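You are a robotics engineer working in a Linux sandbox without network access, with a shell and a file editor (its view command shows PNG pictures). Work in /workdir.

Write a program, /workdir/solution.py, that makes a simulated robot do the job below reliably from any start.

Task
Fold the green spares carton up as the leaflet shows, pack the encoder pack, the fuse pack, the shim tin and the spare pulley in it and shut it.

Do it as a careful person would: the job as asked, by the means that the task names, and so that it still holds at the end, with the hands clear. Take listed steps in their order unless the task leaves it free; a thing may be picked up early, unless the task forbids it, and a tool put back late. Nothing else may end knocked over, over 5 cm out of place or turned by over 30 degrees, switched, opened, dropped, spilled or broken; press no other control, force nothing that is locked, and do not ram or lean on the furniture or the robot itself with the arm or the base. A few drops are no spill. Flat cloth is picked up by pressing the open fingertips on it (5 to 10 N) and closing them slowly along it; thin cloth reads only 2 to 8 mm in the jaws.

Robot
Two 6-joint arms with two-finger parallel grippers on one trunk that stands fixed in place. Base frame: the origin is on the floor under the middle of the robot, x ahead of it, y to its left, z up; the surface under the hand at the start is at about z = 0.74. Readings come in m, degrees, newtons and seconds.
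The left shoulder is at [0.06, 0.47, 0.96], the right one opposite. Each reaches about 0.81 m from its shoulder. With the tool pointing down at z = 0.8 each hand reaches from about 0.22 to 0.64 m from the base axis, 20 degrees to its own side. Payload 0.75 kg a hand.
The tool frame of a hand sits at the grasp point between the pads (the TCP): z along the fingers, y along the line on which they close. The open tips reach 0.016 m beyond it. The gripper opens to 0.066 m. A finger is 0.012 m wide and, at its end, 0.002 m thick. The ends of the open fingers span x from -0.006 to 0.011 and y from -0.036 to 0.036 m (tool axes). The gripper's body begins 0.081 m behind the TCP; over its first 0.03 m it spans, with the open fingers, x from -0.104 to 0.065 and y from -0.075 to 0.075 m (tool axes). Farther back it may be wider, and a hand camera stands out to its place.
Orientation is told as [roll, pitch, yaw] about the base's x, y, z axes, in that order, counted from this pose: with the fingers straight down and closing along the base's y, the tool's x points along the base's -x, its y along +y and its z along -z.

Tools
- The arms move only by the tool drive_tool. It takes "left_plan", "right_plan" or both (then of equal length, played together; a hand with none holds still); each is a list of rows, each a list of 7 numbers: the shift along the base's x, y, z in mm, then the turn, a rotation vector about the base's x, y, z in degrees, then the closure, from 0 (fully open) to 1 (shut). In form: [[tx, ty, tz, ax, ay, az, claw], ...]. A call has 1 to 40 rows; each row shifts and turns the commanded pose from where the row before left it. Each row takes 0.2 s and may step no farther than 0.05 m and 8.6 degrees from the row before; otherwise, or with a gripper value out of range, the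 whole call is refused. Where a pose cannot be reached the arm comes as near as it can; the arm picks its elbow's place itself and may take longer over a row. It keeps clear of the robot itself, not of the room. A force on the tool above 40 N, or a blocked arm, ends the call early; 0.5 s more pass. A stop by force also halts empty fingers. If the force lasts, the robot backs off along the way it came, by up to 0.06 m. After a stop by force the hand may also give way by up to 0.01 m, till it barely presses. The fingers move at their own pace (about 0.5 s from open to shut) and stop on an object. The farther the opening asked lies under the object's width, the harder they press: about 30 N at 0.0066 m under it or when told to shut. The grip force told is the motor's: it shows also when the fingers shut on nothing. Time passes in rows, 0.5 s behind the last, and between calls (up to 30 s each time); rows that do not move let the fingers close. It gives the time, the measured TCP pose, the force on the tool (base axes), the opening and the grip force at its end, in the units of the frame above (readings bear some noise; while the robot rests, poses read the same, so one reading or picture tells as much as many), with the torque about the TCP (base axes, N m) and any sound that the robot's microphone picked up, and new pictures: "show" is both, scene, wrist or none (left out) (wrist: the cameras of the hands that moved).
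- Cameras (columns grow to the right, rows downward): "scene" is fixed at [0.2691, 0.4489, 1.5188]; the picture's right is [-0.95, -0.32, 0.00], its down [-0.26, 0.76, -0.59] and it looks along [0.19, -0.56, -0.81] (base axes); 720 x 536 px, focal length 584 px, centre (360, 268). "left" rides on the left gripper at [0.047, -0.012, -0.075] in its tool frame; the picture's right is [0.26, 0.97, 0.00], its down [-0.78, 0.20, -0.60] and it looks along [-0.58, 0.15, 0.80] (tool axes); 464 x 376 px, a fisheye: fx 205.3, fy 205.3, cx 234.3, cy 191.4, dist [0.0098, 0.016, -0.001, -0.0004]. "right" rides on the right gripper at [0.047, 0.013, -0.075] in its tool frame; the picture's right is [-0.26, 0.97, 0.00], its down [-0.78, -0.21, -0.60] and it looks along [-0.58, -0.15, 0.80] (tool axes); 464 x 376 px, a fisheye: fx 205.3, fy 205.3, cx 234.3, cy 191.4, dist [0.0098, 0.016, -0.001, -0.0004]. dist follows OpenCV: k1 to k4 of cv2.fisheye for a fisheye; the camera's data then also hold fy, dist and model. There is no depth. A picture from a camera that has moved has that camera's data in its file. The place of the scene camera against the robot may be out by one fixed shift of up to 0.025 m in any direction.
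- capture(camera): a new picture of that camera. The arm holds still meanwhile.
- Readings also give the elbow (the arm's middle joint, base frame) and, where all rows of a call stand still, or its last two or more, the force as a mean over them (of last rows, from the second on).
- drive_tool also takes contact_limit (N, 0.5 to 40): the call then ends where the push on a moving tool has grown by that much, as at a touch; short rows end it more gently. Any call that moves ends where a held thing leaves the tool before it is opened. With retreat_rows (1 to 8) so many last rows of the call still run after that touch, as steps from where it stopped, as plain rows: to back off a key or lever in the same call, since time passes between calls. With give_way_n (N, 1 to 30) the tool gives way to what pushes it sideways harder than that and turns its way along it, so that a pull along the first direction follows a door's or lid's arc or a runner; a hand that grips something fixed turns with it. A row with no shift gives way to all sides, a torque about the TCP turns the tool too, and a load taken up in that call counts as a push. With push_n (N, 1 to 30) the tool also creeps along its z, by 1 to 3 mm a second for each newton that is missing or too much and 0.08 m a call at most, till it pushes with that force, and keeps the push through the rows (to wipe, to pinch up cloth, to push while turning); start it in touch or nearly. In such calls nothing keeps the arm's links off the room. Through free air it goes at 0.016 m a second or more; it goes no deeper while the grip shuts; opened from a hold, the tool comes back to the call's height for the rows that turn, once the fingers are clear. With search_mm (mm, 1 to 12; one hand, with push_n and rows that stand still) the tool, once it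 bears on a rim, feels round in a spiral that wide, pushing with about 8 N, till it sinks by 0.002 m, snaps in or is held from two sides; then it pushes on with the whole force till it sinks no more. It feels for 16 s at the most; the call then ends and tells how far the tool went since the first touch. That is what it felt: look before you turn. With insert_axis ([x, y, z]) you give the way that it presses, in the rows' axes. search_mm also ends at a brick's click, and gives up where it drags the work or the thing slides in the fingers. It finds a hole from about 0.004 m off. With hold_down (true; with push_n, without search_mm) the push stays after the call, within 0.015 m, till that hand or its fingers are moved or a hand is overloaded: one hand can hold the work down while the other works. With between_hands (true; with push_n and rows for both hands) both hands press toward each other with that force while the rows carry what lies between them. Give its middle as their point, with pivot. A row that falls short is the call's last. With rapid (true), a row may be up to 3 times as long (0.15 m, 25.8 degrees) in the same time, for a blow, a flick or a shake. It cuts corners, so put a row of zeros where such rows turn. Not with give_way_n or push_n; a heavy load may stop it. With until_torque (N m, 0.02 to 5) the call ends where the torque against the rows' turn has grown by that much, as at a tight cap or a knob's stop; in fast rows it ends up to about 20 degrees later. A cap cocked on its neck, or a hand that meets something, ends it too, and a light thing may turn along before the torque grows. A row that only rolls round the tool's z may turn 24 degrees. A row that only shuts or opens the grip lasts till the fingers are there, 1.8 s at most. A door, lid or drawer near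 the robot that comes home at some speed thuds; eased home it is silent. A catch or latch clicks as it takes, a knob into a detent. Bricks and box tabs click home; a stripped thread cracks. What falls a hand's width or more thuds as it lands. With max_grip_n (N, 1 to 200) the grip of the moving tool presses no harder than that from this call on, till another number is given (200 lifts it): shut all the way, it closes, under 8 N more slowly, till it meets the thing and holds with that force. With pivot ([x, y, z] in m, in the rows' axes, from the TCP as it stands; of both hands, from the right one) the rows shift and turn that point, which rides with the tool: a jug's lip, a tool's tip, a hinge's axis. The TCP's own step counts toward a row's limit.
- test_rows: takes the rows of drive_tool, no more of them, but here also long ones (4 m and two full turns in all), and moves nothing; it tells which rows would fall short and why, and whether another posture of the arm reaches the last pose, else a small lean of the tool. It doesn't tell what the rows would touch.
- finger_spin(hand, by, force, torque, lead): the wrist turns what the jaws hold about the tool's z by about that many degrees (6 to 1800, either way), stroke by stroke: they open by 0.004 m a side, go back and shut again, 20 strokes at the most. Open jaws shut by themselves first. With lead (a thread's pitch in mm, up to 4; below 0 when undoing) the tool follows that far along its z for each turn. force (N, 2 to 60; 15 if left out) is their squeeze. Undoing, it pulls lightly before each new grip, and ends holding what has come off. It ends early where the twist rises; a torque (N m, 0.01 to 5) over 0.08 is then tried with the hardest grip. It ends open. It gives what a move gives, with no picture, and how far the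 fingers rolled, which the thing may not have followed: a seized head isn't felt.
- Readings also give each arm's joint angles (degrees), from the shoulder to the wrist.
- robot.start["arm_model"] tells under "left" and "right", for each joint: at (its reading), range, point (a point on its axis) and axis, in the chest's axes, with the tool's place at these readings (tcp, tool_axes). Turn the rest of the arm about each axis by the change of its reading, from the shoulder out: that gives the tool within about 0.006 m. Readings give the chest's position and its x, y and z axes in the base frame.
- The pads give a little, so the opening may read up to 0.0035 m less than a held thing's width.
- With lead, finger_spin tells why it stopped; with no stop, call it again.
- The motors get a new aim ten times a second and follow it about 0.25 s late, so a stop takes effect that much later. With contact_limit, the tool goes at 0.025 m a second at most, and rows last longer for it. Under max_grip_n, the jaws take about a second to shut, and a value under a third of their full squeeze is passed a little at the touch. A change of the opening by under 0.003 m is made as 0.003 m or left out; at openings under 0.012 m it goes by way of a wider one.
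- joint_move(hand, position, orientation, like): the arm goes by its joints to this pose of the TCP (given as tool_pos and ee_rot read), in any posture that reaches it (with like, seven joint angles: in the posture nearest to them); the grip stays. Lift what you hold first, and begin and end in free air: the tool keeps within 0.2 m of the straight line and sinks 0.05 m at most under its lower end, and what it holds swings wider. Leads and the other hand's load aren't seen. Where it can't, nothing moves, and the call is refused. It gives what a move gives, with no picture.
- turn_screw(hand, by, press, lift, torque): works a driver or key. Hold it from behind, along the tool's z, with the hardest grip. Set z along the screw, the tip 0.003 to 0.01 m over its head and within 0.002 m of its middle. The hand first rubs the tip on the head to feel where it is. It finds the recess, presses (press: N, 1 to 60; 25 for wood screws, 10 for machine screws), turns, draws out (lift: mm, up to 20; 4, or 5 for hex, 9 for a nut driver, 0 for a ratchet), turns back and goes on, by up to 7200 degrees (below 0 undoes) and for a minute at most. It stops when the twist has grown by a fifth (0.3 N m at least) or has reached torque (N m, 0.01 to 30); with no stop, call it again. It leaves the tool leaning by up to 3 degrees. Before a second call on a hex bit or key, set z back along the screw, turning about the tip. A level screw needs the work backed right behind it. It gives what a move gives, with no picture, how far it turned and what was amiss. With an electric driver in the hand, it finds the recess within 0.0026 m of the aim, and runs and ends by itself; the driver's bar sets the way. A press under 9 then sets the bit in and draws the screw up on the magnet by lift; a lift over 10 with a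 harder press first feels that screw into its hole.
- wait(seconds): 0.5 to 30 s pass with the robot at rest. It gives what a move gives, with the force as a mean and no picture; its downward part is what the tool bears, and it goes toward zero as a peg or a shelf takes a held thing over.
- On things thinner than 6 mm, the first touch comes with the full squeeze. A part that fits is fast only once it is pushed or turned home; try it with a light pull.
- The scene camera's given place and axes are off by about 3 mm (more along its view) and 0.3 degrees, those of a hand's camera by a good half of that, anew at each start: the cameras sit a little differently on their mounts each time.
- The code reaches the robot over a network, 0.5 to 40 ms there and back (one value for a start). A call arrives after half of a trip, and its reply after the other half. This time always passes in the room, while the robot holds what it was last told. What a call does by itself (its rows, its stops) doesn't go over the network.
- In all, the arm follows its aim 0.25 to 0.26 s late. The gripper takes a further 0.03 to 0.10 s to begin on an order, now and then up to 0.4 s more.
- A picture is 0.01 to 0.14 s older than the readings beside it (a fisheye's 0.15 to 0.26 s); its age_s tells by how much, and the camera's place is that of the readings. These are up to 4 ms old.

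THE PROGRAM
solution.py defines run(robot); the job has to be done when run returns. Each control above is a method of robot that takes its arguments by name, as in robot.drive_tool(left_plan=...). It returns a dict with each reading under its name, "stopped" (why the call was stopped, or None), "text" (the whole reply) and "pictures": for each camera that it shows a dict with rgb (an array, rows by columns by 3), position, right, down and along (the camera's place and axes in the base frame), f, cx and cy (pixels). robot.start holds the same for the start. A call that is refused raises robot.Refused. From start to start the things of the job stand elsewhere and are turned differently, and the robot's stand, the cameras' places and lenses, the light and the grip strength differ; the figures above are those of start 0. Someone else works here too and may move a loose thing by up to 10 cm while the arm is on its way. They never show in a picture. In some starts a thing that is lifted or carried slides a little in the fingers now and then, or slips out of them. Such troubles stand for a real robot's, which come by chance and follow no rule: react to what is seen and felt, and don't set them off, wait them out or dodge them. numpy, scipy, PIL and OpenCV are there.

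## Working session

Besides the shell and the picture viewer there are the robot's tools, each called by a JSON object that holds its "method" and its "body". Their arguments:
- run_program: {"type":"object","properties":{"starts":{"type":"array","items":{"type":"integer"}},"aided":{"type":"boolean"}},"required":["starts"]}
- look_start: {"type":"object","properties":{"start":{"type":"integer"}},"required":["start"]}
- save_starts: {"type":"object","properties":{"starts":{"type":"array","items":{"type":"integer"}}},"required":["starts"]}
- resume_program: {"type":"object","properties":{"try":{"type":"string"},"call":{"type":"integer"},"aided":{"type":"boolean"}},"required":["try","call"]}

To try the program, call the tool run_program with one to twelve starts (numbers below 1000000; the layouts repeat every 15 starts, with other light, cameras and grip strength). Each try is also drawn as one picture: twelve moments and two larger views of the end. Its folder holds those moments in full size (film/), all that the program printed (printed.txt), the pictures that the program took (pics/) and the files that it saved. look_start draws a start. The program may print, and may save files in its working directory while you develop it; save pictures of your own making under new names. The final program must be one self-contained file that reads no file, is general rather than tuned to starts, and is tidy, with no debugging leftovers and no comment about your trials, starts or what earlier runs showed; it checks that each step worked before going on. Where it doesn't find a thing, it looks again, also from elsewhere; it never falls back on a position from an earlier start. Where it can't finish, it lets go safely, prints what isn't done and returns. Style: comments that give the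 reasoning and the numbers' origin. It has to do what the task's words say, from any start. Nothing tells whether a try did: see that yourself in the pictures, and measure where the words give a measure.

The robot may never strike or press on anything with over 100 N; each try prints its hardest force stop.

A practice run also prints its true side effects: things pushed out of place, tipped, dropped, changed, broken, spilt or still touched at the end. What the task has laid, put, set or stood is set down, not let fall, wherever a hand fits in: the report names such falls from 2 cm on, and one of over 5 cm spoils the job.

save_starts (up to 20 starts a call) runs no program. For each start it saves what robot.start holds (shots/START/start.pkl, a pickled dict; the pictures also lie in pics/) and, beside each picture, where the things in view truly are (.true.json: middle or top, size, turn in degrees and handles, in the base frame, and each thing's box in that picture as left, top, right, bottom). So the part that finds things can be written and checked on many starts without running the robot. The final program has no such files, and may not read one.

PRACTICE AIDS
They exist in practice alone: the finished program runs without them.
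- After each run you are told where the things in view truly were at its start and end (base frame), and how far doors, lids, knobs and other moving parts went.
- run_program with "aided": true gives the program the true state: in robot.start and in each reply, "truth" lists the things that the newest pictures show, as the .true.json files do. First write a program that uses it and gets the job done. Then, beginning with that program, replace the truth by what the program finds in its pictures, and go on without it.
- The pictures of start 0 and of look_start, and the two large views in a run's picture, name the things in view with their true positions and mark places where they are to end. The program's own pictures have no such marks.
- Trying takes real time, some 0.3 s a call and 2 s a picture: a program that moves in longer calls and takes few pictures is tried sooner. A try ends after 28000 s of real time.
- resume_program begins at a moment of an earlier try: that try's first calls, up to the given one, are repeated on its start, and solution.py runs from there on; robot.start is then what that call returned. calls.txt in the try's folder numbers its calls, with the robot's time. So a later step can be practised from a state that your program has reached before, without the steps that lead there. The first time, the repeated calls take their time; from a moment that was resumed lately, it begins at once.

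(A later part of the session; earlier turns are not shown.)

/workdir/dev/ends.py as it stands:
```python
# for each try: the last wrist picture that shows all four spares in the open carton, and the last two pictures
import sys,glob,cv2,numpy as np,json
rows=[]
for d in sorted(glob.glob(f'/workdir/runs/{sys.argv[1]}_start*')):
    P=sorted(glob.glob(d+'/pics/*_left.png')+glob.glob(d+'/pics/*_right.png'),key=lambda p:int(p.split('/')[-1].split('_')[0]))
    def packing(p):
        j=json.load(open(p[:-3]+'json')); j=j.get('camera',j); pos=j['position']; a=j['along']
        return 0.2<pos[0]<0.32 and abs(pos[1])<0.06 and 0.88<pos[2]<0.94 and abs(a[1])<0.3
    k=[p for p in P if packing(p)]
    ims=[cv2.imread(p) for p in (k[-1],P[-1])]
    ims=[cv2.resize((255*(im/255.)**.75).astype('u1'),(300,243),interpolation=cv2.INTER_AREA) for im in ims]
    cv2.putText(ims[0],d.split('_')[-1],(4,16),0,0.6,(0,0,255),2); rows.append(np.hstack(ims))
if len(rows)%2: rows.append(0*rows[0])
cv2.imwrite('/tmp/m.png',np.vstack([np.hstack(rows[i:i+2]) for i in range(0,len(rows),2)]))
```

View /tmp/m.png

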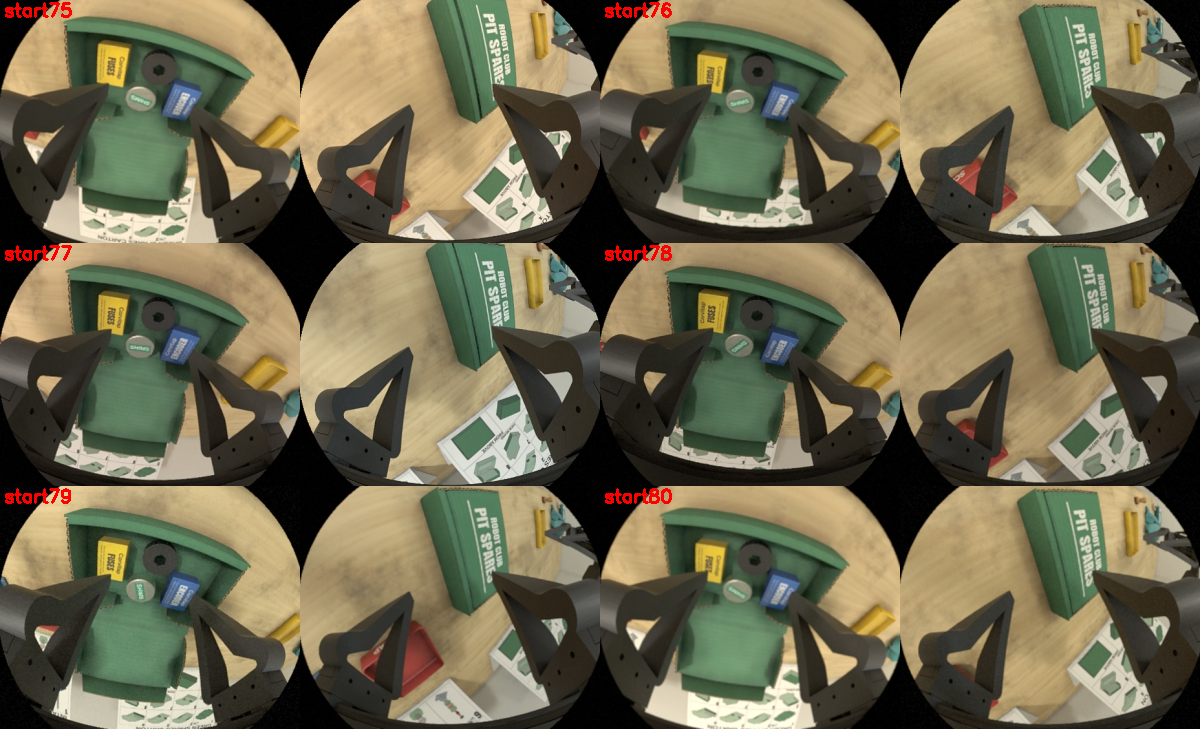

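{"method": "run_program", "body": {"starts": [81,82,83,84,85,86]}}

```text
start 81: the program ran to its end; ended at 995 s after 564 calls; force stops 0; side effects: none; picture: runs/120_start81/film.png
truly, at the start (base frame, m): green spares carton middle [0.389, 0.121, 0.741], turned -88.0 degrees; encoder pack middle [0.413, 0.321, 0.749], turned -14.0 degrees; green spares carton inside top [0.391, 0.121, 0.743], turned -88.0 degrees; fuse pack middle [0.472, -0.077, 0.749], turned 106.0 degrees; shim tin middle [0.308, -0.143, 0.749], turned 119.0 degrees; spare pulley middle [0.489, 0.302, 0.748], turned 88.0 degrees; green spares carton right front ear middle [0.307, 0.005, 0.741], turned to -0.0 degrees (shut 90.0, open 0.0); green spares carton right side middle [0.392, 0.008, 0.741], turned to 0.0 degrees (shut 90.0, open 0.0); yellow tray middle [0.405, 0.42, 0.752], turned -180.0 degrees; green spares carton left back ear middle [0.468, 0.236, 0.741], turned to 0.0 degrees (shut 90.0, open 0.0); green spares carton left side middle [0.385, 0.234, 0.741], turned to 0.0 degrees (shut 90.0, open 0.0); green spares carton left lid wing middle [0.55, 0.229, 0.741], turned to 0.0 degrees (shut 90.0, open 0.0); green spares carton right back ear middle [0.475, 0.011, 0.741], turned to 0.0 degrees (shut 90.0, open 0.0); green spares carton left front ear middle [0.3, 0.231, 0.741], turned to -0.0 degrees (shut 90.0, open 0.0); green spares carton front wall middle [0.306, 0.118, 0.741], turned to -0.0 degrees (shut 90.0, open 0.0); green spares carton wall top middle [0.281, 0.118, 0.741], turned to -0.0 degrees (shut 90.0, open 0.0)
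truly, at the end (base frame, m): green spares carton inside top [0.394, -0.025, 0.743], turned 0.0 degrees; green spares carton wall top middle [0.393, -0.086, 0.785], turned to 81.5 degrees (shut 90.0, open 0.0); green spares carton front wall middle [0.393, -0.089, 0.763], turned to 89.4 degrees (shut 90.0, open 0.0); green spares carton inner wall middle [0.393, -0.082, 0.764], turned to 97.5 degrees (shut 90.0, open 0.0); green spares carton lid flap middle [0.393, -0.077, 0.766], turned to 85.8 degrees (shut 90.0, open 0.0); scrap tray middle [0.505, -0.22, 0.754], turned -90.0 degrees; green spares carton lid middle [0.394, -0.02, 0.784], turned to 93.7 degrees (shut 90.0, open 0.0); green wheel middle [0.455, -0.38, 0.901], turned -90.0 degrees; roller spacer middle [0.455, -0.38, 0.92], turned -90.0 degrees; roller spacer middle [0.455, -0.38, 0.882], turned -90.0 degrees; roller bearing middle [0.455, -0.38, 0.937], turned -90.0 degrees; orange wheel middle [0.455, -0.38, 0.863], turned -90.0 degrees; roller thumb nut middle [0.455, -0.38, 0.95], turned -90.0 degrees; roller spacer middle [0.455, -0.38, 0.845], turned -90.0 degrees; green wheel middle [0.455, -0.38, 0.826], turned -90.0 degrees; green spares carton right side middle [0.485, -0.028, 0.763], turned to 91.3 degrees (shut 90.0, open 0.0)
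truly, parts that move: green spares carton right front ear turns from 90 (shut) to 0 (open) degrees: -0 at the start, -78.9 to 140.4 on the way, 89.6 at the end; green spares carton right side turns from 90 (shut) to 0 (open) degrees: 0 at the start, 0 to 161 on the way, 91.3 at the end; green spares carton left back ear turns from 90 (shut) to 0 (open) degrees: 0 at the start, -78.9 to 155.3 on the way, 89.4 at the end; green spares carton left side turns from 90 (shut) to 0 (open) degrees: 0 at the start, 0 to 160.8 on the way, 91.8 at the end; green spares carton left lid wing turns from 90 (shut) to 0 (open) degrees: 0 at the start, 0 to 169.2 on the way, 96.5 at the end; green spares carton right back ear turns from 90 (shut) to 0 (open) degrees: 0 at the start, -78.9 to 158.3 on the way, 89.4 at the end; green spares carton left front ear turns from 90 (shut) to 0 (open) degrees: -0 at the start, -78.9 to 136.4 on the way, 89.6 at the end; green spares carton front wall turns from 90 (shut) to 0 (open) degrees: -0 at the start, -0 to 90.7 on the way, 89.4 at the end
The carton is folded, packed and shut.

start 82: the program ran to its end; ended at 1000 s after 574 calls; force stops 0; side effects: none; picture: runs/120_start82/film.png
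truly, at the start (base frame, m): green spares carton middle [0.378, 0.119, 0.741], turned -90.0 degrees; encoder pack middle [0.292, 0.309, 0.749], turned -34.0 degrees; green spares carton inside top [0.38, 0.119, 0.743], turned -90.0 degrees; fuse pack middle [0.341, -0.165, 0.749], turned 42.0 degrees; shim tin middle [0.561, -0.067, 0.749], turned 93.0 degrees; spare pulley middle [0.551, 0.319, 0.748], turned 26.0 degrees; yellow tray middle [0.405, 0.42, 0.752], turned -180.0 degrees; green spares carton left side middle [0.377, 0.232, 0.741], turned to 0.0 degrees (shut 90.0, open 0.0); green spares carton left back ear middle [0.46, 0.232, 0.741], turned to 0.0 degrees (shut 90.0, open 0.0); green spares carton left front ear middle [0.292, 0.231, 0.741], turned to -0.0 degrees (shut 90.0, open 0.0); green spares carton left lid wing middle [0.541, 0.222, 0.741], turned to 0.0 degrees (shut 90.0, open 0.0); stamp middle [0.275, 0.55, 0.764], turned 90.0 degrees; green spares carton right front ear middle [0.293, 0.005, 0.741], turned to -0.0 degrees (shut 90.0, open 0.0); green spares carton right side middle [0.379, 0.005, 0.741], turned to 0.0 degrees (shut 90.0, open 0.0); green spares carton back wall middle [0.461, 0.119, 0.741], turned to -0.0 degrees (shut 90.0, open 0.0); green spares carton front wall middle [0.295, 0.118, 0.741], turned to -0.0 degrees (shut 90.0, open 0.0)
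truly, at the end (base frame, m): green spares carton inside top [0.389, -0.026, 0.743], turned -1.0 degrees; green spares carton wall top middle [0.388, -0.086, 0.785], turned to 83.7 degrees (shut 90.0, open 0.0); green spares carton front wall middle [0.388, -0.09, 0.763], turned to 89.4 degrees (shut 90.0, open 0.0); green spares carton inner wall middle [0.388, -0.082, 0.764], turned to 95.3 degrees (shut 90.0, open 0.0); green spares carton lid flap middle [0.388, -0.078, 0.767], turned to 86.4 degrees (shut 90.0, open 0.0); scrap tray middle [0.505, -0.22, 0.754], turned -90.0 degrees; green spares carton lid middle [0.389, -0.021, 0.784], turned to 93.1 degrees (shut 90.0, open 0.0); green wheel middle [0.455, -0.38, 0.901], turned -90.0 degrees; roller spacer middle [0.455, -0.38, 0.92], turned -90.0 degrees; roller spacer middle [0.455, -0.38, 0.882], turned -90.0 degrees; roller bearing middle [0.455, -0.38, 0.937], turned -90.0 degrees; orange wheel middle [0.455, -0.38, 0.863], turned -90.0 degrees; roller thumb nut middle [0.455, -0.38, 0.95], turned -90.0 degrees; roller spacer middle [0.455, -0.38, 0.845], turned -90.0 degrees; green wheel middle [0.455, -0.38, 0.826], turned -90.0 degrees; green spares carton right side middle [0.48, -0.029, 0.763], turned to 91.5 degrees (shut 90.0, open 0.0)
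truly, parts that move: green spares carton left side turns from 90 (shut) to 0 (open) degrees: 0 at the start, 0 to 159.9 on the way, 91.7 at the end; green spares carton left back ear turns from 90 (shut) to 0 (open) degrees: 0 at the start, -76.4 to 155.1 on the way, 89.4 at the end; green spares carton left front ear turns from 90 (shut) to 0 (open) degrees: -0 at the start, -76.4 to 138.3 on the way, 89.6 at the end; green spares carton left lid wing turns from 90 (shut) to 0 (open) degrees: 0 at the start, 0 to 169.4 on the way, 97.5 at the end; green spares carton right front ear turns from 90 (shut) to 0 (open) degrees: -0 at the start, -78.6 to 143.4 on the way, 89.6 at the end; green spares carton right side turns from 90 (shut) to 0 (open) degrees: 0 at the start, 0 to 160.6 on the way, 91.5 at the end; green spares carton back wall turns from 90 (shut) to 0 (open) degrees: -0 at the start, -0.1 to 90.6 on the way, 87.1 at the end; green spares carton front wall turns from 90 (shut) to 0 (open) degrees: -0 at the start, -0 to 90.7 on the way, 89.4 at the end
The carton is folded, packed and shut.

start 83: the program ran to its end; ended at 1006 s after 578 calls; force stops 0; side effects: none; picture: runs/120_start83/film.png
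truly, at the start (base frame, m): green spares carton middle [0.36, 0.066, 0.741], turned -88.0 degrees; encoder pack middle [0.38, 0.245, 0.749], turned -176.0 degrees; green spares carton inside top [0.362, 0.067, 0.743], turned -88.0 degrees; fuse pack middle [0.467, -0.102, 0.749], turned 11.0 degrees; shim tin middle [0.394, -0.142, 0.749], turned -22.0 degrees; spare pulley middle [0.497, 0.239, 0.748], turned -131.0 degrees; green spares carton left side middle [0.356, 0.18, 0.741], turned to 0.0 degrees (shut 90.0, open 0.0); green spares carton left back ear middle [0.439, 0.182, 0.741], turned to 0.0 degrees (shut 90.0, open 0.0); green spares carton left front ear middle [0.271, 0.176, 0.741], turned to -0.0 degrees (shut 90.0, open 0.0); yellow tray middle [0.405, 0.37, 0.752], turned -180.0 degrees; green spares carton right side middle [0.364, -0.047, 0.741], turned to 0.0 degrees (shut 90.0, open 0.0); green spares carton left lid wing middle [0.52, 0.175, 0.741], turned to 0.0 degrees (shut 90.0, open 0.0); green spares carton back wall middle [0.443, 0.069, 0.741], turned to -0.0 degrees (shut 90.0, open 0.0); green spares carton right front ear middle [0.279, -0.05, 0.741], turned to -0.0 degrees (shut 90.0, open 0.0); green spares carton front wall middle [0.277, 0.063, 0.741], turned to -0.0 degrees (shut 90.0, open 0.0); green spares carton wall top middle [0.252, 0.063, 0.741], turned to -0.0 degrees (shut 90.0, open 0.0)
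truly, at the end (base frame, m): green spares carton inside top [0.389, 0.007, 0.743], turned -2.0 degrees; green spares carton wall top middle [0.387, -0.053, 0.785], turned to 82.0 degrees (shut 90.0, open 0.0); scrap tray middle [0.505, -0.27, 0.754], turned -90.0 degrees; green spares carton back wall middle [0.391, 0.068, 0.763], turned to 87.2 degrees (shut 90.0, open 0.0); green spares carton front wall middle [0.387, -0.056, 0.763], turned to 89.4 degrees (shut 90.0, open 0.0); green spares carton inner wall middle [0.387, -0.049, 0.764], turned to 96.9 degrees (shut 90.0, open 0.0); green spares carton lid flap middle [0.387, -0.045, 0.764], turned to 85.2 degrees (shut 90.0, open 0.0); yellow tray middle [0.405, 0.37, 0.752], turned -180.0 degrees; green spares carton lid middle [0.389, 0.012, 0.783], turned to 94.4 degrees (shut 90.0, open 0.0); green wheel middle [0.455, -0.43, 0.901], turned -90.0 degrees; roller spacer middle [0.455, -0.43, 0.92], turned -90.0 degrees; roller spacer middle [0.455, -0.43, 0.882], turned -90.0 degrees; roller bearing middle [0.455, -0.43, 0.937], turned -90.0 degrees; orange wheel middle [0.455, -0.43, 0.863], turned -90.0 degrees; roller thumb nut middle [0.455, -0.43, 0.95], turned -90.0 degrees; roller spacer middle [0.455, -0.43, 0.845], turned -90.0 degrees
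truly, parts that move: green spares carton left side turns from 90 (shut) to 0 (open) degrees: 0 at the start, 0 to 160.5 on the way, 91.2 at the end; green spares carton left back ear turns from 90 (shut) to 0 (open) degrees: 0 at the start, -78.3 to 160.5 on the way, 89.7 at the end; green spares carton left front ear turns from 90 (shut) to 0 (open) degrees: -0 at the start, -78.3 to 142.1 on the way, 89.6 at the end; green spares carton right side turns from 90 (shut) to 0 (open) degrees: 0 at the start, 0 to 160.8 on the way, 91 at the end; green spares carton left lid wing turns from 90 (shut) to 0 (open) degrees: 0 at the start, 0 to 172 on the way, 96.1 at the end; green spares carton back wall turns from 90 (shut) to 0 (open) degrees: -0 at the start, -0.2 to 90.6 on the way, 87.2 at the end; green spares carton right front ear turns from 90 (shut) to 0 (open) degrees: -0 at the start, -78.9 to 140 on the way, 89.6 at the end; green spares carton front wall turns from 90 (shut) to 0 (open) degrees: -0 at the start, -0 to 90.7 on the way, 89.4 at the end
Trying to pack the encoder pack: the encoder pack is not in the fingers
The carton is folded, packed and shut.

start 84: the program ran to its end; ended at 1061 s after 611 calls; force stops 1, the hardest at 40 N; side effects: none; picture: runs/120_start84/film.png
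truly, at the start (base frame, m): green spares carton middle [0.354, 0.025, 0.741], turned -86.0 degrees; encoder pack middle [0.384, 0.191, 0.749], turned -86.0 degrees; green spares carton inside top [0.356, 0.025, 0.743], turned -86.0 degrees; fuse pack middle [0.431, -0.191, 0.749], turned -102.0 degrees; shim tin middle [0.293, -0.195, 0.749], turned -70.0 degrees; spare pulley middle [0.567, 0.194, 0.748], turned 90.0 degrees; green spares carton right side middle [0.361, -0.088, 0.741], turned to 0.0 degrees (shut 90.0, open 0.0); green spares carton right front ear middle [0.276, -0.093, 0.741], turned to -0.0 degrees (shut 90.0, open 0.0); green spares carton right back ear middle [0.444, -0.082, 0.741], turned to 0.0 degrees (shut 90.0, open 0.0); green spares carton front wall middle [0.271, 0.02, 0.741], turned to -0.0 degrees (shut 90.0, open 0.0); green spares carton left side middle [0.347, 0.138, 0.741], turned to 0.0 degrees (shut 90.0, open 0.0); green spares carton wall top middle [0.246, 0.018, 0.741], turned to -0.0 degrees (shut 90.0, open 0.0); green spares carton left back ear middle [0.429, 0.143, 0.741], turned to 0.0 degrees (shut 90.0, open 0.0); yellow tray middle [0.405, 0.32, 0.752], turned -180.0 degrees; green spares carton inner wall middle [0.222, 0.016, 0.741], turned to -0.0 degrees (shut 90.0, open 0.0); green spares carton left front ear middle [0.261, 0.132, 0.741], turned to -0.0 degrees (shut 90.0, open 0.0)
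truly, at the end (base frame, m): green spares carton inside top [0.39, -0.028, 0.743], turned 0.0 degrees; green spares carton wall top middle [0.39, -0.088, 0.785], turned to 84.3 degrees (shut 90.0, open 0.0); green spares carton front wall middle [0.39, -0.092, 0.763], turned to 89.3 degrees (shut 90.0, open 0.0); green spares carton lid flap middle [0.39, -0.08, 0.764], turned to 85.4 degrees (shut 90.0, open 0.0); yellow tray middle [0.405, 0.32, 0.752], turned -180.0 degrees; scrap tray middle [0.505, -0.32, 0.754], turned -90.0 degrees; green spares carton back wall middle [0.39, 0.033, 0.763], turned to 87.2 degrees (shut 90.0, open 0.0); green spares carton lid middle [0.39, -0.023, 0.783], turned to 94.2 degrees (shut 90.0, open 0.0); green spares carton right side middle [0.481, -0.03, 0.763], turned to 91.4 degrees (shut 90.0, open 0.0); green spares carton left lid wing middle [0.305, -0.025, 0.767], turned to 97.6 degrees (shut 90.0, open 0.0); green spares carton left side middle [0.299, -0.03, 0.763], turned to 91.6 degrees (shut 90.0, open 0.0); green wheel middle [0.455, -0.48, 0.901], turned -90.0 degrees; roller spacer middle [0.455, -0.48, 0.92], turned -90.0 degrees; roller spacer middle [0.455, -0.48, 0.882], turned -90.0 degrees; roller bearing middle [0.455, -0.48, 0.937], turned -90.0 degrees; orange wheel middle [0.455, -0.48, 0.863], turned -90.0 degrees
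truly, parts that move: green spares carton right side turns from 90 (shut) to 0 (open) degrees: 0 at the start, 0 to 160.7 on the way, 91.4 at the end; green spares carton right front ear turns from 90 (shut) to 0 (open) degrees: -0 at the start, -78.8 to 141.8 on the way, 89.6 at the end; green spares carton right back ear turns from 90 (shut) to 0 (open) degrees: 0 at the start, -78.8 to 161.7 on the way, 90 at the end; green spares carton front wall turns from 90 (shut) to 0 (open) degrees: -0 at the start, -0 to 90.7 on the way, 89.3 at the end; green spares carton left side turns from 90 (shut) to 0 (open) degrees: 0 at the start, 0 to 159.9 on the way, 91.6 at the end; green spares carton wall top turns from 90 (shut) to 0 (open) degrees: -0 at the start, -0 to 98.4 on the way, 84.3 at the end; green spares carton left back ear turns from 90 (shut) to 0 (open) degrees: 0 at the start, -75.3 to 162.4 on the way, 90.4 at the end; green spares carton inner wall turns from 90 (shut) to 0 (open) degrees: -0 at the start, -0 to 109 on the way, 94.7 at the end
Trying to clear a place: the encoder pack is not in the fingers
Trying to roll the inner wall in and lock it: stopped in row 2 (left hand): the force on the tool passed its limit at 40 N (the readings are from after the stop); the commanded pose is now the measured one
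The carton is folded, packed and shut.

start 85: the program ran to its end; ended at 962 s after 552 calls; force stops 0; side effects: none; picture: runs/120_start85/film.png
truly, at the start (base frame, m): green spares carton middle [0.355, 0.05, 0.741], turned -85.0 degrees; encoder pack middle [0.324, 0.261, 0.749], turned -90.0 degrees; green spares carton inside top [0.357, 0.05, 0.743], turned -85.0 degrees; fuse pack middle [0.27, -0.176, 0.749], turned 95.0 degrees; shim tin middle [0.411, -0.112, 0.749], turned 1.0 degrees; spare pulley middle [0.477, 0.261, 0.748], turned -169.0 degrees; green spares carton left back ear middle [0.428, 0.17, 0.741], turned to 0.0 degrees (shut 90.0, open 0.0); green spares carton left side middle [0.345, 0.163, 0.741], turned to 0.0 degrees (shut 90.0, open 0.0); yellow tray middle [0.405, 0.37, 0.752], turned -180.0 degrees; green spares carton left lid wing middle [0.509, 0.167, 0.741], turned to 0.0 degrees (shut 90.0, open 0.0); green spares carton left front ear middle [0.26, 0.155, 0.741], turned to -0.0 degrees (shut 90.0, open 0.0); green spares carton right side middle [0.365, -0.063, 0.741], turned to 0.0 degrees (shut 90.0, open 0.0); green spares carton right front ear middle [0.28, -0.07, 0.741], turned to -0.0 degrees (shut 90.0, open 0.0); green spares carton back wall middle [0.438, 0.057, 0.741], turned to -0.0 degrees (shut 90.0, open 0.0); green spares carton right back ear middle [0.448, -0.055, 0.741], turned to 0.0 degrees (shut 90.0, open 0.0); green spares carton lid middle [0.516, 0.064, 0.741], turned to -0.0 degrees (shut 90.0, open 0.0)
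truly, at the end (base frame, m): green spares carton inside top [0.387, -0.032, 0.743], turned 1.0 degrees; green spares carton wall top middle [0.388, -0.093, 0.785], turned to 83.9 degrees (shut 90.0, open 0.0); green spares carton front wall middle [0.388, -0.096, 0.763], turned to 89.3 degrees (shut 90.0, open 0.0); green spares carton lid flap middle [0.387, -0.084, 0.764], turned to 85.1 degrees (shut 90.0, open 0.0); scrap tray middle [0.505, -0.27, 0.754], turned -90.0 degrees; green spares carton lid middle [0.387, -0.027, 0.783], turned to 94.4 degrees (shut 90.0, open 0.0); green spares carton back wall middle [0.386, 0.029, 0.763], turned to 87.2 degrees (shut 90.0, open 0.0); yellow tray middle [0.405, 0.37, 0.752], turned -180.0 degrees; green wheel middle [0.455, -0.43, 0.901], turned -90.0 degrees; roller spacer middle [0.455, -0.43, 0.92], turned -90.0 degrees; roller spacer middle [0.455, -0.43, 0.882], turned -90.0 degrees; roller bearing middle [0.455, -0.43, 0.937], turned -90.0 degrees; orange wheel middle [0.455, -0.43, 0.863], turned -90.0 degrees; roller thumb nut middle [0.455, -0.43, 0.95], turned -90.0 degrees; roller spacer middle [0.455, -0.43, 0.845], turned -90.0 degrees; green spares carton right side middle [0.478, -0.033, 0.763], turned to 90.9 degrees (shut 90.0, open 0.0)
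truly, parts that move: green spares carton left back ear turns from 90 (shut) to 0 (open) degrees: 0 at the start, -74.2 to 158.2 on the way, 89.4 at the end; green spares carton left side turns from 90 (shut) to 0 (open) degrees: 0 at the start, 0 to 159.1 on the way, 91.5 at the end; green spares carton left lid wing turns from 90 (shut) to 0 (open) degrees: 0 at the start, -0.4 to 172 on the way, 98.8 at the end; green spares carton left front ear turns from 90 (shut) to 0 (open) degrees: -0 at the start, -74.2 to 139.5 on the way, 89.6 at the end; green spares carton right side turns from 90 (shut) to 0 (open) degrees: 0 at the start, 0 to 160.8 on the way, 90.9 at the end; green spares carton right front ear turns from 90 (shut) to 0 (open) degrees: -0 at the start, -78.9 to 144.4 on the way, 89.6 at the end; green spares carton back wall turns from 90 (shut) to 0 (open) degrees: -0 at the start, -0.1 to 90.6 on the way, 87.2 at the end; green spares carton right back ear turns from 90 (shut) to 0 (open) degrees: 0 at the start, -78.9 to 162.4 on the way, 89.4 at the end
The carton is folded, packed and shut.

start 86: the program ran to its end; ended at 984 s after 577 calls; force stops 0; side effects: none; picture: runs/120_start86/film.png
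truly, at the start (base frame, m): green spares carton middle [0.357, 0.089, 0.741], turned -98.0 degrees; encoder pack middle [0.456, 0.271, 0.749], turned -116.0 degrees; green spares carton inside top [0.359, 0.088, 0.743], turned -98.0 degrees; fuse pack middle [0.31, -0.125, 0.749], turned 5.0 degrees; shim tin middle [0.336, -0.244, 0.749], turned 46.0 degrees; spare pulley middle [0.311, 0.277, 0.748], turned 69.0 degrees; green spares carton right front ear middle [0.256, -0.011, 0.741], turned to -0.0 degrees (shut 90.0, open 0.0); green spares carton right side middle [0.341, -0.023, 0.741], turned to 0.0 degrees (shut 90.0, open 0.0); green spares carton left side middle [0.373, 0.201, 0.741], turned to 0.0 degrees (shut 90.0, open 0.0); green spares carton left front ear middle [0.289, 0.213, 0.741], turned to -0.0 degrees (shut 90.0, open 0.0); green spares carton right back ear middle [0.422, -0.035, 0.741], turned to 0.0 degrees (shut 90.0, open 0.0); green spares carton left back ear middle [0.455, 0.188, 0.741], turned to 0.0 degrees (shut 90.0, open 0.0); yellow tray middle [0.405, 0.37, 0.752], turned -180.0 degrees; green spares carton front wall middle [0.275, 0.101, 0.741], turned to -0.0 degrees (shut 90.0, open 0.0); green spares carton wall top middle [0.25, 0.104, 0.741], turned to -0.0 degrees (shut 90.0, open 0.0); green spares carton inner wall middle [0.226, 0.108, 0.741], turned to -0.0 degrees (shut 90.0, open 0.0)
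truly, at the end (base frame, m): green spares carton inside top [0.39, -0.021, 0.743], turned -2.0 degrees; green spares carton wall top middle [0.388, -0.081, 0.785], turned to 84.4 degrees (shut 90.0, open 0.0); green spares carton front wall middle [0.387, -0.085, 0.763], turned to 89.3 degrees (shut 90.0, open 0.0); green spares carton inner wall middle [0.388, -0.078, 0.764], turned to 94.6 degrees (shut 90.0, open 0.0); green spares carton lid flap middle [0.388, -0.073, 0.763], turned to 84.7 degrees (shut 90.0, open 0.0); scrap tray middle [0.505, -0.27, 0.754], turned -90.0 degrees; green spares carton back wall middle [0.392, 0.04, 0.763], turned to 87.5 degrees (shut 90.0, open 0.0); green spares carton lid middle [0.39, -0.016, 0.782], turned to 94.9 degrees (shut 90.0, open 0.0); yellow tray middle [0.405, 0.37, 0.752], turned -180.0 degrees; green wheel middle [0.455, -0.43, 0.901], turned -90.0 degrees; roller spacer middle [0.455, -0.43, 0.882], turned -90.0 degrees; roller spacer middle [0.455, -0.43, 0.92], turned -90.0 degrees; orange wheel middle [0.455, -0.43, 0.863], turned -90.0 degrees; roller bearing middle [0.455, -0.43, 0.937], turned -90.0 degrees; roller spacer middle [0.455, -0.43, 0.845], turned -90.0 degrees; green wheel middle [0.455, -0.43, 0.826], turned -90.0 degrees
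truly, parts that move: green spares carton right front ear turns from 90 (shut) to 0 (open) degrees: -0 at the start, -75 to 142 on the way, 89.5 at the end; green spares carton right side turns from 90 (shut) to 0 (open) degrees: 0 at the start, 0 to 159.5 on the way, 89.3 at the end; green spares carton left side turns from 90 (shut) to 0 (open) degrees: 0 at the start, 0 to 160.5 on the way, 91.4 at the end; green spares carton left front ear turns from 90 (shut) to 0 (open) degrees: -0 at the start, -78.1 to 144.8 on the way, 89.6 at the end; green spares carton right back ear turns from 90 (shut) to 0 (open) degrees: 0 at the start, -75 to 164.8 on the way, 91.3 at the end; green spares carton left back ear turns from 90 (shut) to 0 (open) degrees: 0 at the start, -78.1 to 165.9 on the way, 89.4 at the end; green spares carton front wall turns from 90 (shut) to 0 (open) degrees: -0 at the start, -0 to 90.7 on the way, 89.3 at the end; green spares carton wall top turns from 90 (shut) to 0 (open) degrees: -0 at the start, -0 to 98.3 on the way, 84.4 at the end
The carton is folded, packed and shut.
```

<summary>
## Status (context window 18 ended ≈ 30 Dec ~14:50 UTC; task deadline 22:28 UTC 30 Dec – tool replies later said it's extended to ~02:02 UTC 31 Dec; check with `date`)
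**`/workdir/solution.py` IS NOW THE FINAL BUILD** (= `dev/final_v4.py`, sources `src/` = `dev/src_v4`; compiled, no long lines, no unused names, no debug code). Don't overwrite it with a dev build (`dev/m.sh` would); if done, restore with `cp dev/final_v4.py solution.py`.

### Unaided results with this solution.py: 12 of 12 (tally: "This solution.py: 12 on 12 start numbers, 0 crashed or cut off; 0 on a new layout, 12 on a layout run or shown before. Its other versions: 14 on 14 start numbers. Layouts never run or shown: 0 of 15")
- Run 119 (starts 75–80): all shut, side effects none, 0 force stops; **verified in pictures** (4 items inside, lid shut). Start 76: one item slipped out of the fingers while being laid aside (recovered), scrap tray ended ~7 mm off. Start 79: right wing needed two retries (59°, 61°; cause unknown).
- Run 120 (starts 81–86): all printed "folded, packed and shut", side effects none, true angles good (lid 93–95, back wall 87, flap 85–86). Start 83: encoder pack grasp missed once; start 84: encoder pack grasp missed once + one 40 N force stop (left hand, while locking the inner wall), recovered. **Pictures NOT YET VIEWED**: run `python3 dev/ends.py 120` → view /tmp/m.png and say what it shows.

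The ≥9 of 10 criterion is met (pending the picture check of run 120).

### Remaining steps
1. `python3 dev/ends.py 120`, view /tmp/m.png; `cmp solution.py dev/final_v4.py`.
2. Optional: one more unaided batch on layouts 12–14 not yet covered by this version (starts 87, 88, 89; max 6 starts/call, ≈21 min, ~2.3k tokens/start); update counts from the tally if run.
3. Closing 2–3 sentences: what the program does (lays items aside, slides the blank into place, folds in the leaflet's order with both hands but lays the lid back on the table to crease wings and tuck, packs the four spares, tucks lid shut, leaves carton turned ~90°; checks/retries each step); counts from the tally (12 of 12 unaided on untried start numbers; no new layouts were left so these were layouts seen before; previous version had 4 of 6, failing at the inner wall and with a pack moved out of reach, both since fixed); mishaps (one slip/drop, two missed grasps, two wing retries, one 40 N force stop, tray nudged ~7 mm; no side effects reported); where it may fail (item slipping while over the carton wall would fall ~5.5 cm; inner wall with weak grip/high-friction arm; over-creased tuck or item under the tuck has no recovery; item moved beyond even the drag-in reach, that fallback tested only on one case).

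```bash
cd /workdir && cmp solution.py dev/final_v4.py && echo same && python3 dev/ends.py 120 && wc -l solution.py
```

```text
same
2256 solution.py
```

View /tmp/m.png

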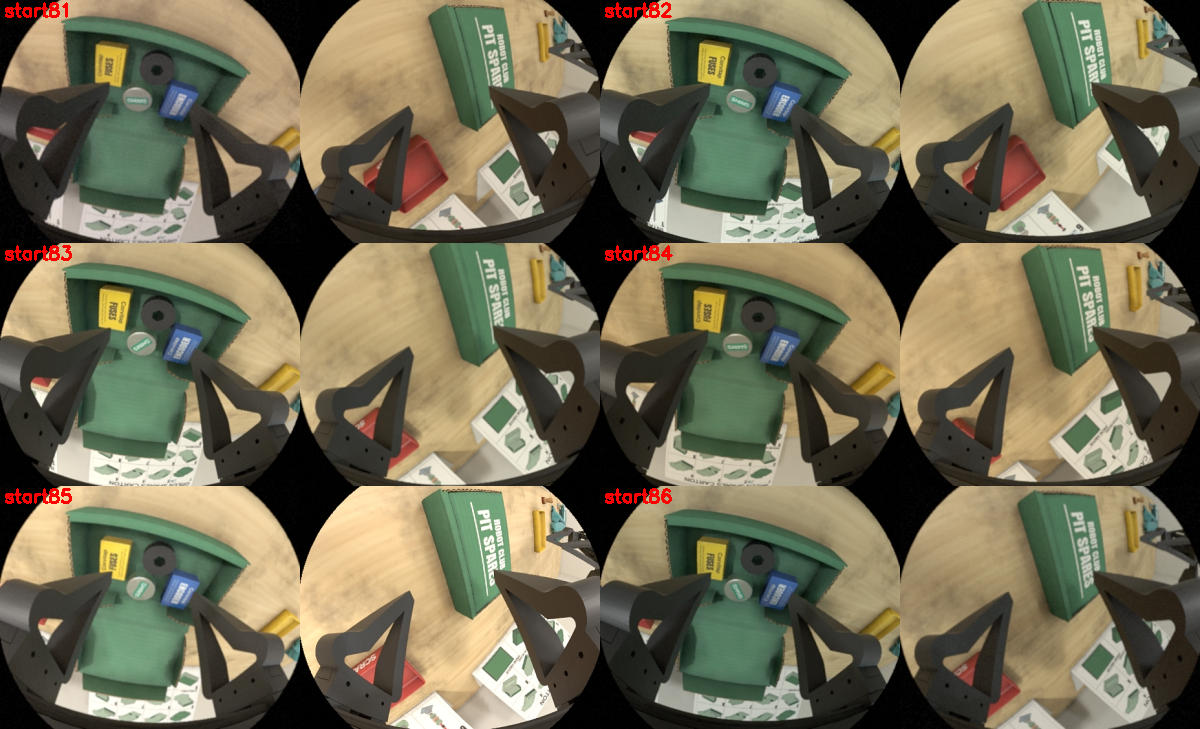

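For each of starts 81–86, the picture shows all four spares lying in the open carton, then the carton with its lid shut. This version hasn't been run on three of the layouts yet, so I'll try those now.

{"method": "run_program", "body": {"starts": [87,88,89]}}

```text
start 87: the program ran to its end; ended at 1017 s after 600 calls; force stops 0; side effects: none; picture: runs/121_start87/film.png
truly, at the start (base frame, m): green spares carton middle [0.403, 0.104, 0.741], turned -69.0 degrees; encoder pack middle [0.381, 0.312, 0.749], turned -115.0 degrees; green spares carton inside top [0.404, 0.105, 0.743], turned -69.0 degrees; fuse pack middle [0.536, -0.042, 0.749], turned -166.0 degrees; shim tin middle [0.34, -0.104, 0.749], turned 12.0 degrees; spare pulley middle [0.304, 0.338, 0.748], turned -174.0 degrees; green spares carton right front ear middle [0.363, -0.032, 0.741], turned to -0.0 degrees (shut 90.0, open 0.0); green spares carton inner wall middle [0.279, 0.057, 0.741], turned to -0.0 degrees (shut 90.0, open 0.0); green spares carton wall top middle [0.302, 0.065, 0.741], turned to -0.0 degrees (shut 90.0, open 0.0); green spares carton front wall middle [0.325, 0.074, 0.741], turned to -0.0 degrees (shut 90.0, open 0.0); yellow tray middle [0.455, 0.42, 0.752], turned -180.0 degrees; green spares carton right side middle [0.443, -0.001, 0.741], turned to 0.0 degrees (shut 90.0, open 0.0); green spares carton left back ear middle [0.439, 0.239, 0.741], turned to 0.0 degrees (shut 90.0, open 0.0); green spares carton left side middle [0.362, 0.21, 0.741], turned to 0.0 degrees (shut 90.0, open 0.0); green spares carton left lid wing middle [0.519, 0.259, 0.741], turned to 0.0 degrees (shut 90.0, open 0.0); green spares carton left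 front ear middle [0.282, 0.179, 0.741], turned to -0.0 degrees (shut 90.0, open 0.0)
truly, at the end (base frame, m): green spares carton inside top [0.388, -0.024, 0.743], turned -1.0 degrees; green spares carton wall top middle [0.387, -0.084, 0.785], turned to 82.7 degrees (shut 90.0, open 0.0); green spares carton front wall middle [0.386, -0.088, 0.763], turned to 89.4 degrees (shut 90.0, open 0.0); green spares carton inner wall middle [0.387, -0.08, 0.764], turned to 96.2 degrees (shut 90.0, open 0.0); green spares carton lid flap middle [0.387, -0.076, 0.765], turned to 85.5 degrees (shut 90.0, open 0.0); green spares carton lid middle [0.388, -0.019, 0.783], turned to 94.0 degrees (shut 90.0, open 0.0); scrap tray middle [0.555, -0.22, 0.754], turned -90.0 degrees; green wheel middle [0.505, -0.38, 0.901], turned -90.0 degrees; green spares carton right side middle [0.479, -0.028, 0.763], turned to 91.6 degrees (shut 90.0, open 0.0); roller spacer middle [0.505, -0.38, 0.882], turned -90.0 degrees; roller spacer middle [0.505, -0.38, 0.92], turned -90.0 degrees; roller bearing middle [0.505, -0.38, 0.937], turned -90.0 degrees; orange wheel middle [0.505, -0.38, 0.863], turned -90.0 degrees; roller thumb nut middle [0.505, -0.38, 0.95], turned -90.0 degrees; roller spacer middle [0.505, -0.38, 0.845], turned -90.0 degrees; green wheel middle [0.505, -0.38, 0.826], turned -90.0 degrees
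truly, parts that move: green spares carton right front ear turns from 90 (shut) to 0 (open) degrees: -0 at the start, -77.8 to 146.6 on the way, 89.6 at the end; green spares carton inner wall turns from 90 (shut) to 0 (open) degrees: -0 at the start, -0 to 109.4 on the way, 96.2 at the end; green spares carton wall top turns from 90 (shut) to 0 (open) degrees: -0 at the start, -0 to 98.4 on the way, 82.7 at the end; green spares carton front wall turns from 90 (shut) to 0 (open) degrees: -0 at the start, -0 to 90.7 on the way, 89.4 at the end; green spares carton right side turns from 90 (shut) to 0 (open) degrees: 0 at the start, 0 to 160.4 on the way, 91.6 at the end; green spares carton left back ear turns from 90 (shut) to 0 (open) degrees: 0 at the start, -78.5 to 159.2 on the way, 89.6 at the end; green spares carton left side turns from 90 (shut) to 0 (open) degrees: 0 at the start, 0 to 160.6 on the way, 91.4 at the end; green spares carton left lid wing turns from 90 (shut) to 0 (open) degrees: 0 at the start, 0 to 172 on the way, 96.1 at the end
The carton is folded, packed and shut.

start 88: the program ran to its end; ended at 1053 s after 598 calls; force stops 0; side effects: none; picture: runs/121_start88/film.png
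truly, at the start (base frame, m): green spares carton middle [0.401, -0.005, 0.741], turned -90.0 degrees; encoder pack middle [0.282, 0.165, 0.749], turned -58.0 degrees; green spares carton inside top [0.403, -0.005, 0.743], turned -90.0 degrees; fuse pack middle [0.343, -0.231, 0.749], turned -85.0 degrees; shim tin middle [0.512, -0.162, 0.749], turned 178.0 degrees; spare pulley middle [0.508, 0.212, 0.748], turned -80.0 degrees; green spares carton left front ear middle [0.315, 0.108, 0.741], turned to -0.0 degrees (shut 90.0, open 0.0); green spares carton right side middle [0.402, -0.118, 0.741], turned to 0.0 degrees (shut 90.0, open 0.0); green spares carton left side middle [0.4, 0.109, 0.741], turned to 0.0 degrees (shut 90.0, open 0.0); green spares carton right back ear middle [0.484, -0.117, 0.741], turned to 0.0 degrees (shut 90.0, open 0.0); green spares carton right front ear middle [0.316, -0.118, 0.741], turned to -0.0 degrees (shut 90.0, open 0.0); scrap tray middle [0.505, -0.32, 0.754], turned -90.0 degrees; roller spacer middle [0.455, -0.48, 0.92], turned -90.0 degrees; green wheel middle [0.455, -0.48, 0.901], turned -90.0 degrees; roller spacer middle [0.455, -0.48, 0.882], turned -90.0 degrees; green spares carton front wall middle [0.318, -0.005, 0.741], turned to -0.0 degrees (shut 90.0, open 0.0)
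truly, at the end (base frame, m): green spares carton middle [0.396, -0.035, 0.741], turned -2.0 degrees; green spares carton inside top [0.396, -0.034, 0.743], turned -2.0 degrees; green spares carton wall top middle [0.394, -0.094, 0.785], turned to 83.7 degrees (shut 90.0, open 0.0); green spares carton front wall middle [0.394, -0.097, 0.763], turned to 89.4 degrees (shut 90.0, open 0.0); green spares carton inner wall middle [0.394, -0.09, 0.764], turned to 95.2 degrees (shut 90.0, open 0.0); green spares carton lid flap middle [0.394, -0.086, 0.765], turned to 85.5 degrees (shut 90.0, open 0.0); yellow tray middle [0.405, 0.32, 0.752], turned -180.0 degrees; scrap tray middle [0.505, -0.32, 0.754], turned -90.0 degrees; green spares carton lid middle [0.397, -0.028, 0.783], turned to 94.0 degrees (shut 90.0, open 0.0); green spares carton back wall middle [0.399, 0.027, 0.763], turned to 87.3 degrees (shut 90.0, open 0.0); green spares carton right side middle [0.487, -0.039, 0.763], turned to 91.5 degrees (shut 90.0, open 0.0); green spares carton left lid wing middle [0.312, -0.027, 0.768], turned to 98.5 degrees (shut 90.0, open 0.0); green spares carton left side middle [0.306, -0.032, 0.763], turned to 91.7 degrees (shut 90.0, open 0.0); green wheel middle [0.455, -0.48, 0.901], turned -90.0 degrees; roller spacer middle [0.455, -0.48, 0.92], turned -90.0 degrees; roller bearing middle [0.455, -0.48, 0.937], turned -90.0 degrees
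truly, parts that move: green spares carton left front ear turns from 90 (shut) to 0 (open) degrees: -0 at the start, -78.8 to 141.9 on the way, 89.6 at the end; green spares carton right side turns from 90 (shut) to 0 (open) degrees: 0 at the start, 0 to 159.5 on the way, 91.5 at the end; green spares carton left side turns from 90 (shut) to 0 (open) degrees: 0 at the start, 0 to 160.7 on the way, 91.7 at the end; green spares carton right back ear turns from 90 (shut) to 0 (open) degrees: 0 at the start, -72.8 to 160.2 on the way, 90.2 at the end; green spares carton right front ear turns from 90 (shut) to 0 (open) degrees: -0 at the start, -72.9 to 141.1 on the way, 89.6 at the end; green spares carton front wall turns from 90 (shut) to 0 (open) degrees: -0 at the start, -0 to 90.7 on the way, 89.4 at the end; green spares carton left back ear turns from 90 (shut) to 0 (open) degrees: 0 at the start, -78.7 to 157.4 on the way, 89.4 at the end; green spares carton wall top turns from 90 (shut) to 0 (open) degrees: -0 at the start, -0 to 98.3 on the way, 83.7 at the end
Trying to fold the tuck: the carton does not look as expected
The carton is folded, packed and shut.

start 89: the program ran to its end; ended at 1086 s after 631 calls; force stops 1, the hardest at 40 N; side effects: none; picture: runs/121_start89/film.png
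truly, at the start (base frame, m): green spares carton middle [0.374, 0.015, 0.741], turned -94.0 degrees; encoder pack middle [0.345, 0.214, 0.749], turned 73.0 degrees; green spares carton inside top [0.376, 0.015, 0.743], turned -94.0 degrees; fuse pack middle [0.414, -0.17, 0.749], turned -75.0 degrees; shim tin middle [0.313, -0.155, 0.749], turned 166.0 degrees; spare pulley middle [0.634, 0.177, 0.748], turned 143.0 degrees; green spares carton left front ear middle [0.297, 0.133, 0.741], turned to -0.0 degrees (shut 90.0, open 0.0); green spares carton right front ear middle [0.281, -0.092, 0.741], turned to -0.0 degrees (shut 90.0, open 0.0); green spares carton right side middle [0.366, -0.098, 0.741], turned to 0.0 degrees (shut 90.0, open 0.0); green spares carton wall top middle [0.266, 0.022, 0.741], turned to -0.0 degrees (shut 90.0, open 0.0); green spares carton inner wall middle [0.242, 0.024, 0.741], turned to 0.0 degrees (shut 90.0, open 0.0); green spares carton front wall middle [0.291, 0.02, 0.741], turned to -0.0 degrees (shut 90.0, open 0.0); green spares carton left side middle [0.382, 0.128, 0.741], turned to 0.0 degrees (shut 90.0, open 0.0); green spares carton right back ear middle [0.449, -0.104, 0.741], turned to 0.0 degrees (shut 90.0, open 0.0); green spares carton back wall middle [0.457, 0.009, 0.741], turned to -0.0 degrees (shut 90.0, open 0.0); green spares carton left back ear middle [0.464, 0.122, 0.741], turned to 0.0 degrees (shut 90.0, open 0.0)
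truly, at the end (base frame, m): green spares carton inside top [0.393, -0.02, 0.743], turned -4.0 degrees; green spares carton wall top middle [0.389, -0.08, 0.785], turned to 82.9 degrees (shut 90.0, open 0.0); green spares carton front wall middle [0.389, -0.083, 0.763], turned to 89.4 degrees (shut 90.0, open 0.0); yellow tray middle [0.405, 0.32, 0.752], turned -180.0 degrees; green spares carton inner wall middle [0.389, -0.076, 0.764], turned to 96.1 degrees (shut 90.0, open 0.0); green spares carton lid flap middle [0.389, -0.072, 0.764], turned to 85.0 degrees (shut 90.0, open 0.0); green spares carton back wall middle [0.397, 0.041, 0.763], turned to 87.2 degrees (shut 90.0, open 0.0); scrap tray middle [0.505, -0.32, 0.754], turned -90.0 degrees; green spares carton lid middle [0.393, -0.015, 0.783], turned to 94.6 degrees (shut 90.0, open 0.0); green spares carton right side middle [0.484, -0.028, 0.763], turned to 89.8 degrees (shut 90.0, open 0.0); green spares carton left lid wing middle [0.308, -0.011, 0.767], turned to 96.3 degrees (shut 90.0, open 0.0); green spares carton left side middle [0.302, -0.016, 0.763], turned to 91.5 degrees (shut 90.0, open 0.0); green wheel middle [0.455, -0.48, 0.901], turned -90.0 degrees; roller bearing middle [0.455, -0.48, 0.937], turned -90.0 degrees; orange wheel middle [0.455, -0.48, 0.863], turned -90.0 degrees; roller thumb nut middle [0.455, -0.48, 0.95], turned -90.0 degrees
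truly, parts that move: green spares carton left front ear turns from 90 (shut) to 0 (open) degrees: -0 at the start, -76.8 to 136.3 on the way, 89.6 at the end; green spares carton right front ear turns from 90 (shut) to 0 (open) degrees: -0 at the start, -78.2 to 140.6 on the way, 89.5 at the end; green spares carton right side turns from 90 (shut) to 0 (open) degrees: 0 at the start, 0 to 160.5 on the way, 89.8 at the end; green spares carton wall top turns from 90 (shut) to 0 (open) degrees: -0 at the start, -0 to 97.3 on the way, 82.9 at the end; green spares carton inner wall turns from 90 (shut) to 0 (open) degrees: 0 at the start, 0 to 108.7 on the way, 96.1 at the end; green spares carton front wall turns from 90 (shut) to 0 (open) degrees: -0 at the start, -0 to 90.7 on the way, 89.4 at the end; green spares carton left side turns from 90 (shut) to 0 (open) degrees: 0 at the start, 0 to 160.1 on the way, 91.5 at the end; green spares carton right back ear turns from 90 (shut) to 0 (open) degrees: 0 at the start, -78.2 to 161.3 on the way, 89.3 at the end
Trying to roll the inner wall in and lock it: stopped in row 2 (left hand): the force on the tool passed its limit at 40 N (the readings are from after the stop); the commanded pose is now the measured one
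The carton is folded, packed and shut.
```

```bash
cd /workdir && cmp solution.py dev/final_v4.py && echo same && python3 dev/ends.py 121 && for r in runs/119_* runs/120_* runs/121_*; do echo "== $r"; cat $r/printed.txt; done
```

```text
same
== runs/119_start75
The carton is folded, packed and shut.
== runs/119_start76
Trying to clear a place: stopped in row 7 (right hand): the held thing left the tool; the commanded pose is now the measured one
The carton is folded, packed and shut.
== runs/119_start77
The carton is folded, packed and shut.
== runs/119_start78
The carton is folded, packed and shut.
== runs/119_start79
Trying to fold the right wing: the right wing stands at 59 degrees only
Trying to fold the right wing: the right wing stands at 61 degrees only
The carton is folded, packed and shut.
== runs/119_start80
The carton is folded, packed and shut.
== runs/120_start81
The carton is folded, packed and shut.
== runs/120_start82
The carton is folded, packed and shut.
== runs/120_start83
Trying to pack the encoder pack: the encoder pack is not in the fingers
The carton is folded, packed and shut.
== runs/120_start84
Trying to clear a place: the encoder pack is not in the fingers
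Trying to roll the inner wall in and lock it: stopped in row 2 (left hand): the force on the tool passed its limit at 40 N (the readings are from after the stop); the commanded pose is now the measured one
The carton is folded, packed and shut.
== runs/120_start85
The carton is folded, packed and shut.
== runs/120_start86
The carton is folded, packed and shut.
== runs/121_start87
The carton is folded, packed and shut.
== runs/121_start88
Trying to fold the tuck: the carton does not look as expected
The carton is folded, packed and shut.
== runs/121_start89
Trying to roll the inner wall in and lock it: stopped in row 2 (left hand): the force on the tool passed its limit at 40 N (the readings are from after the stop); the commanded pose is now the measured one
The carton is folded, packed and shut.
```

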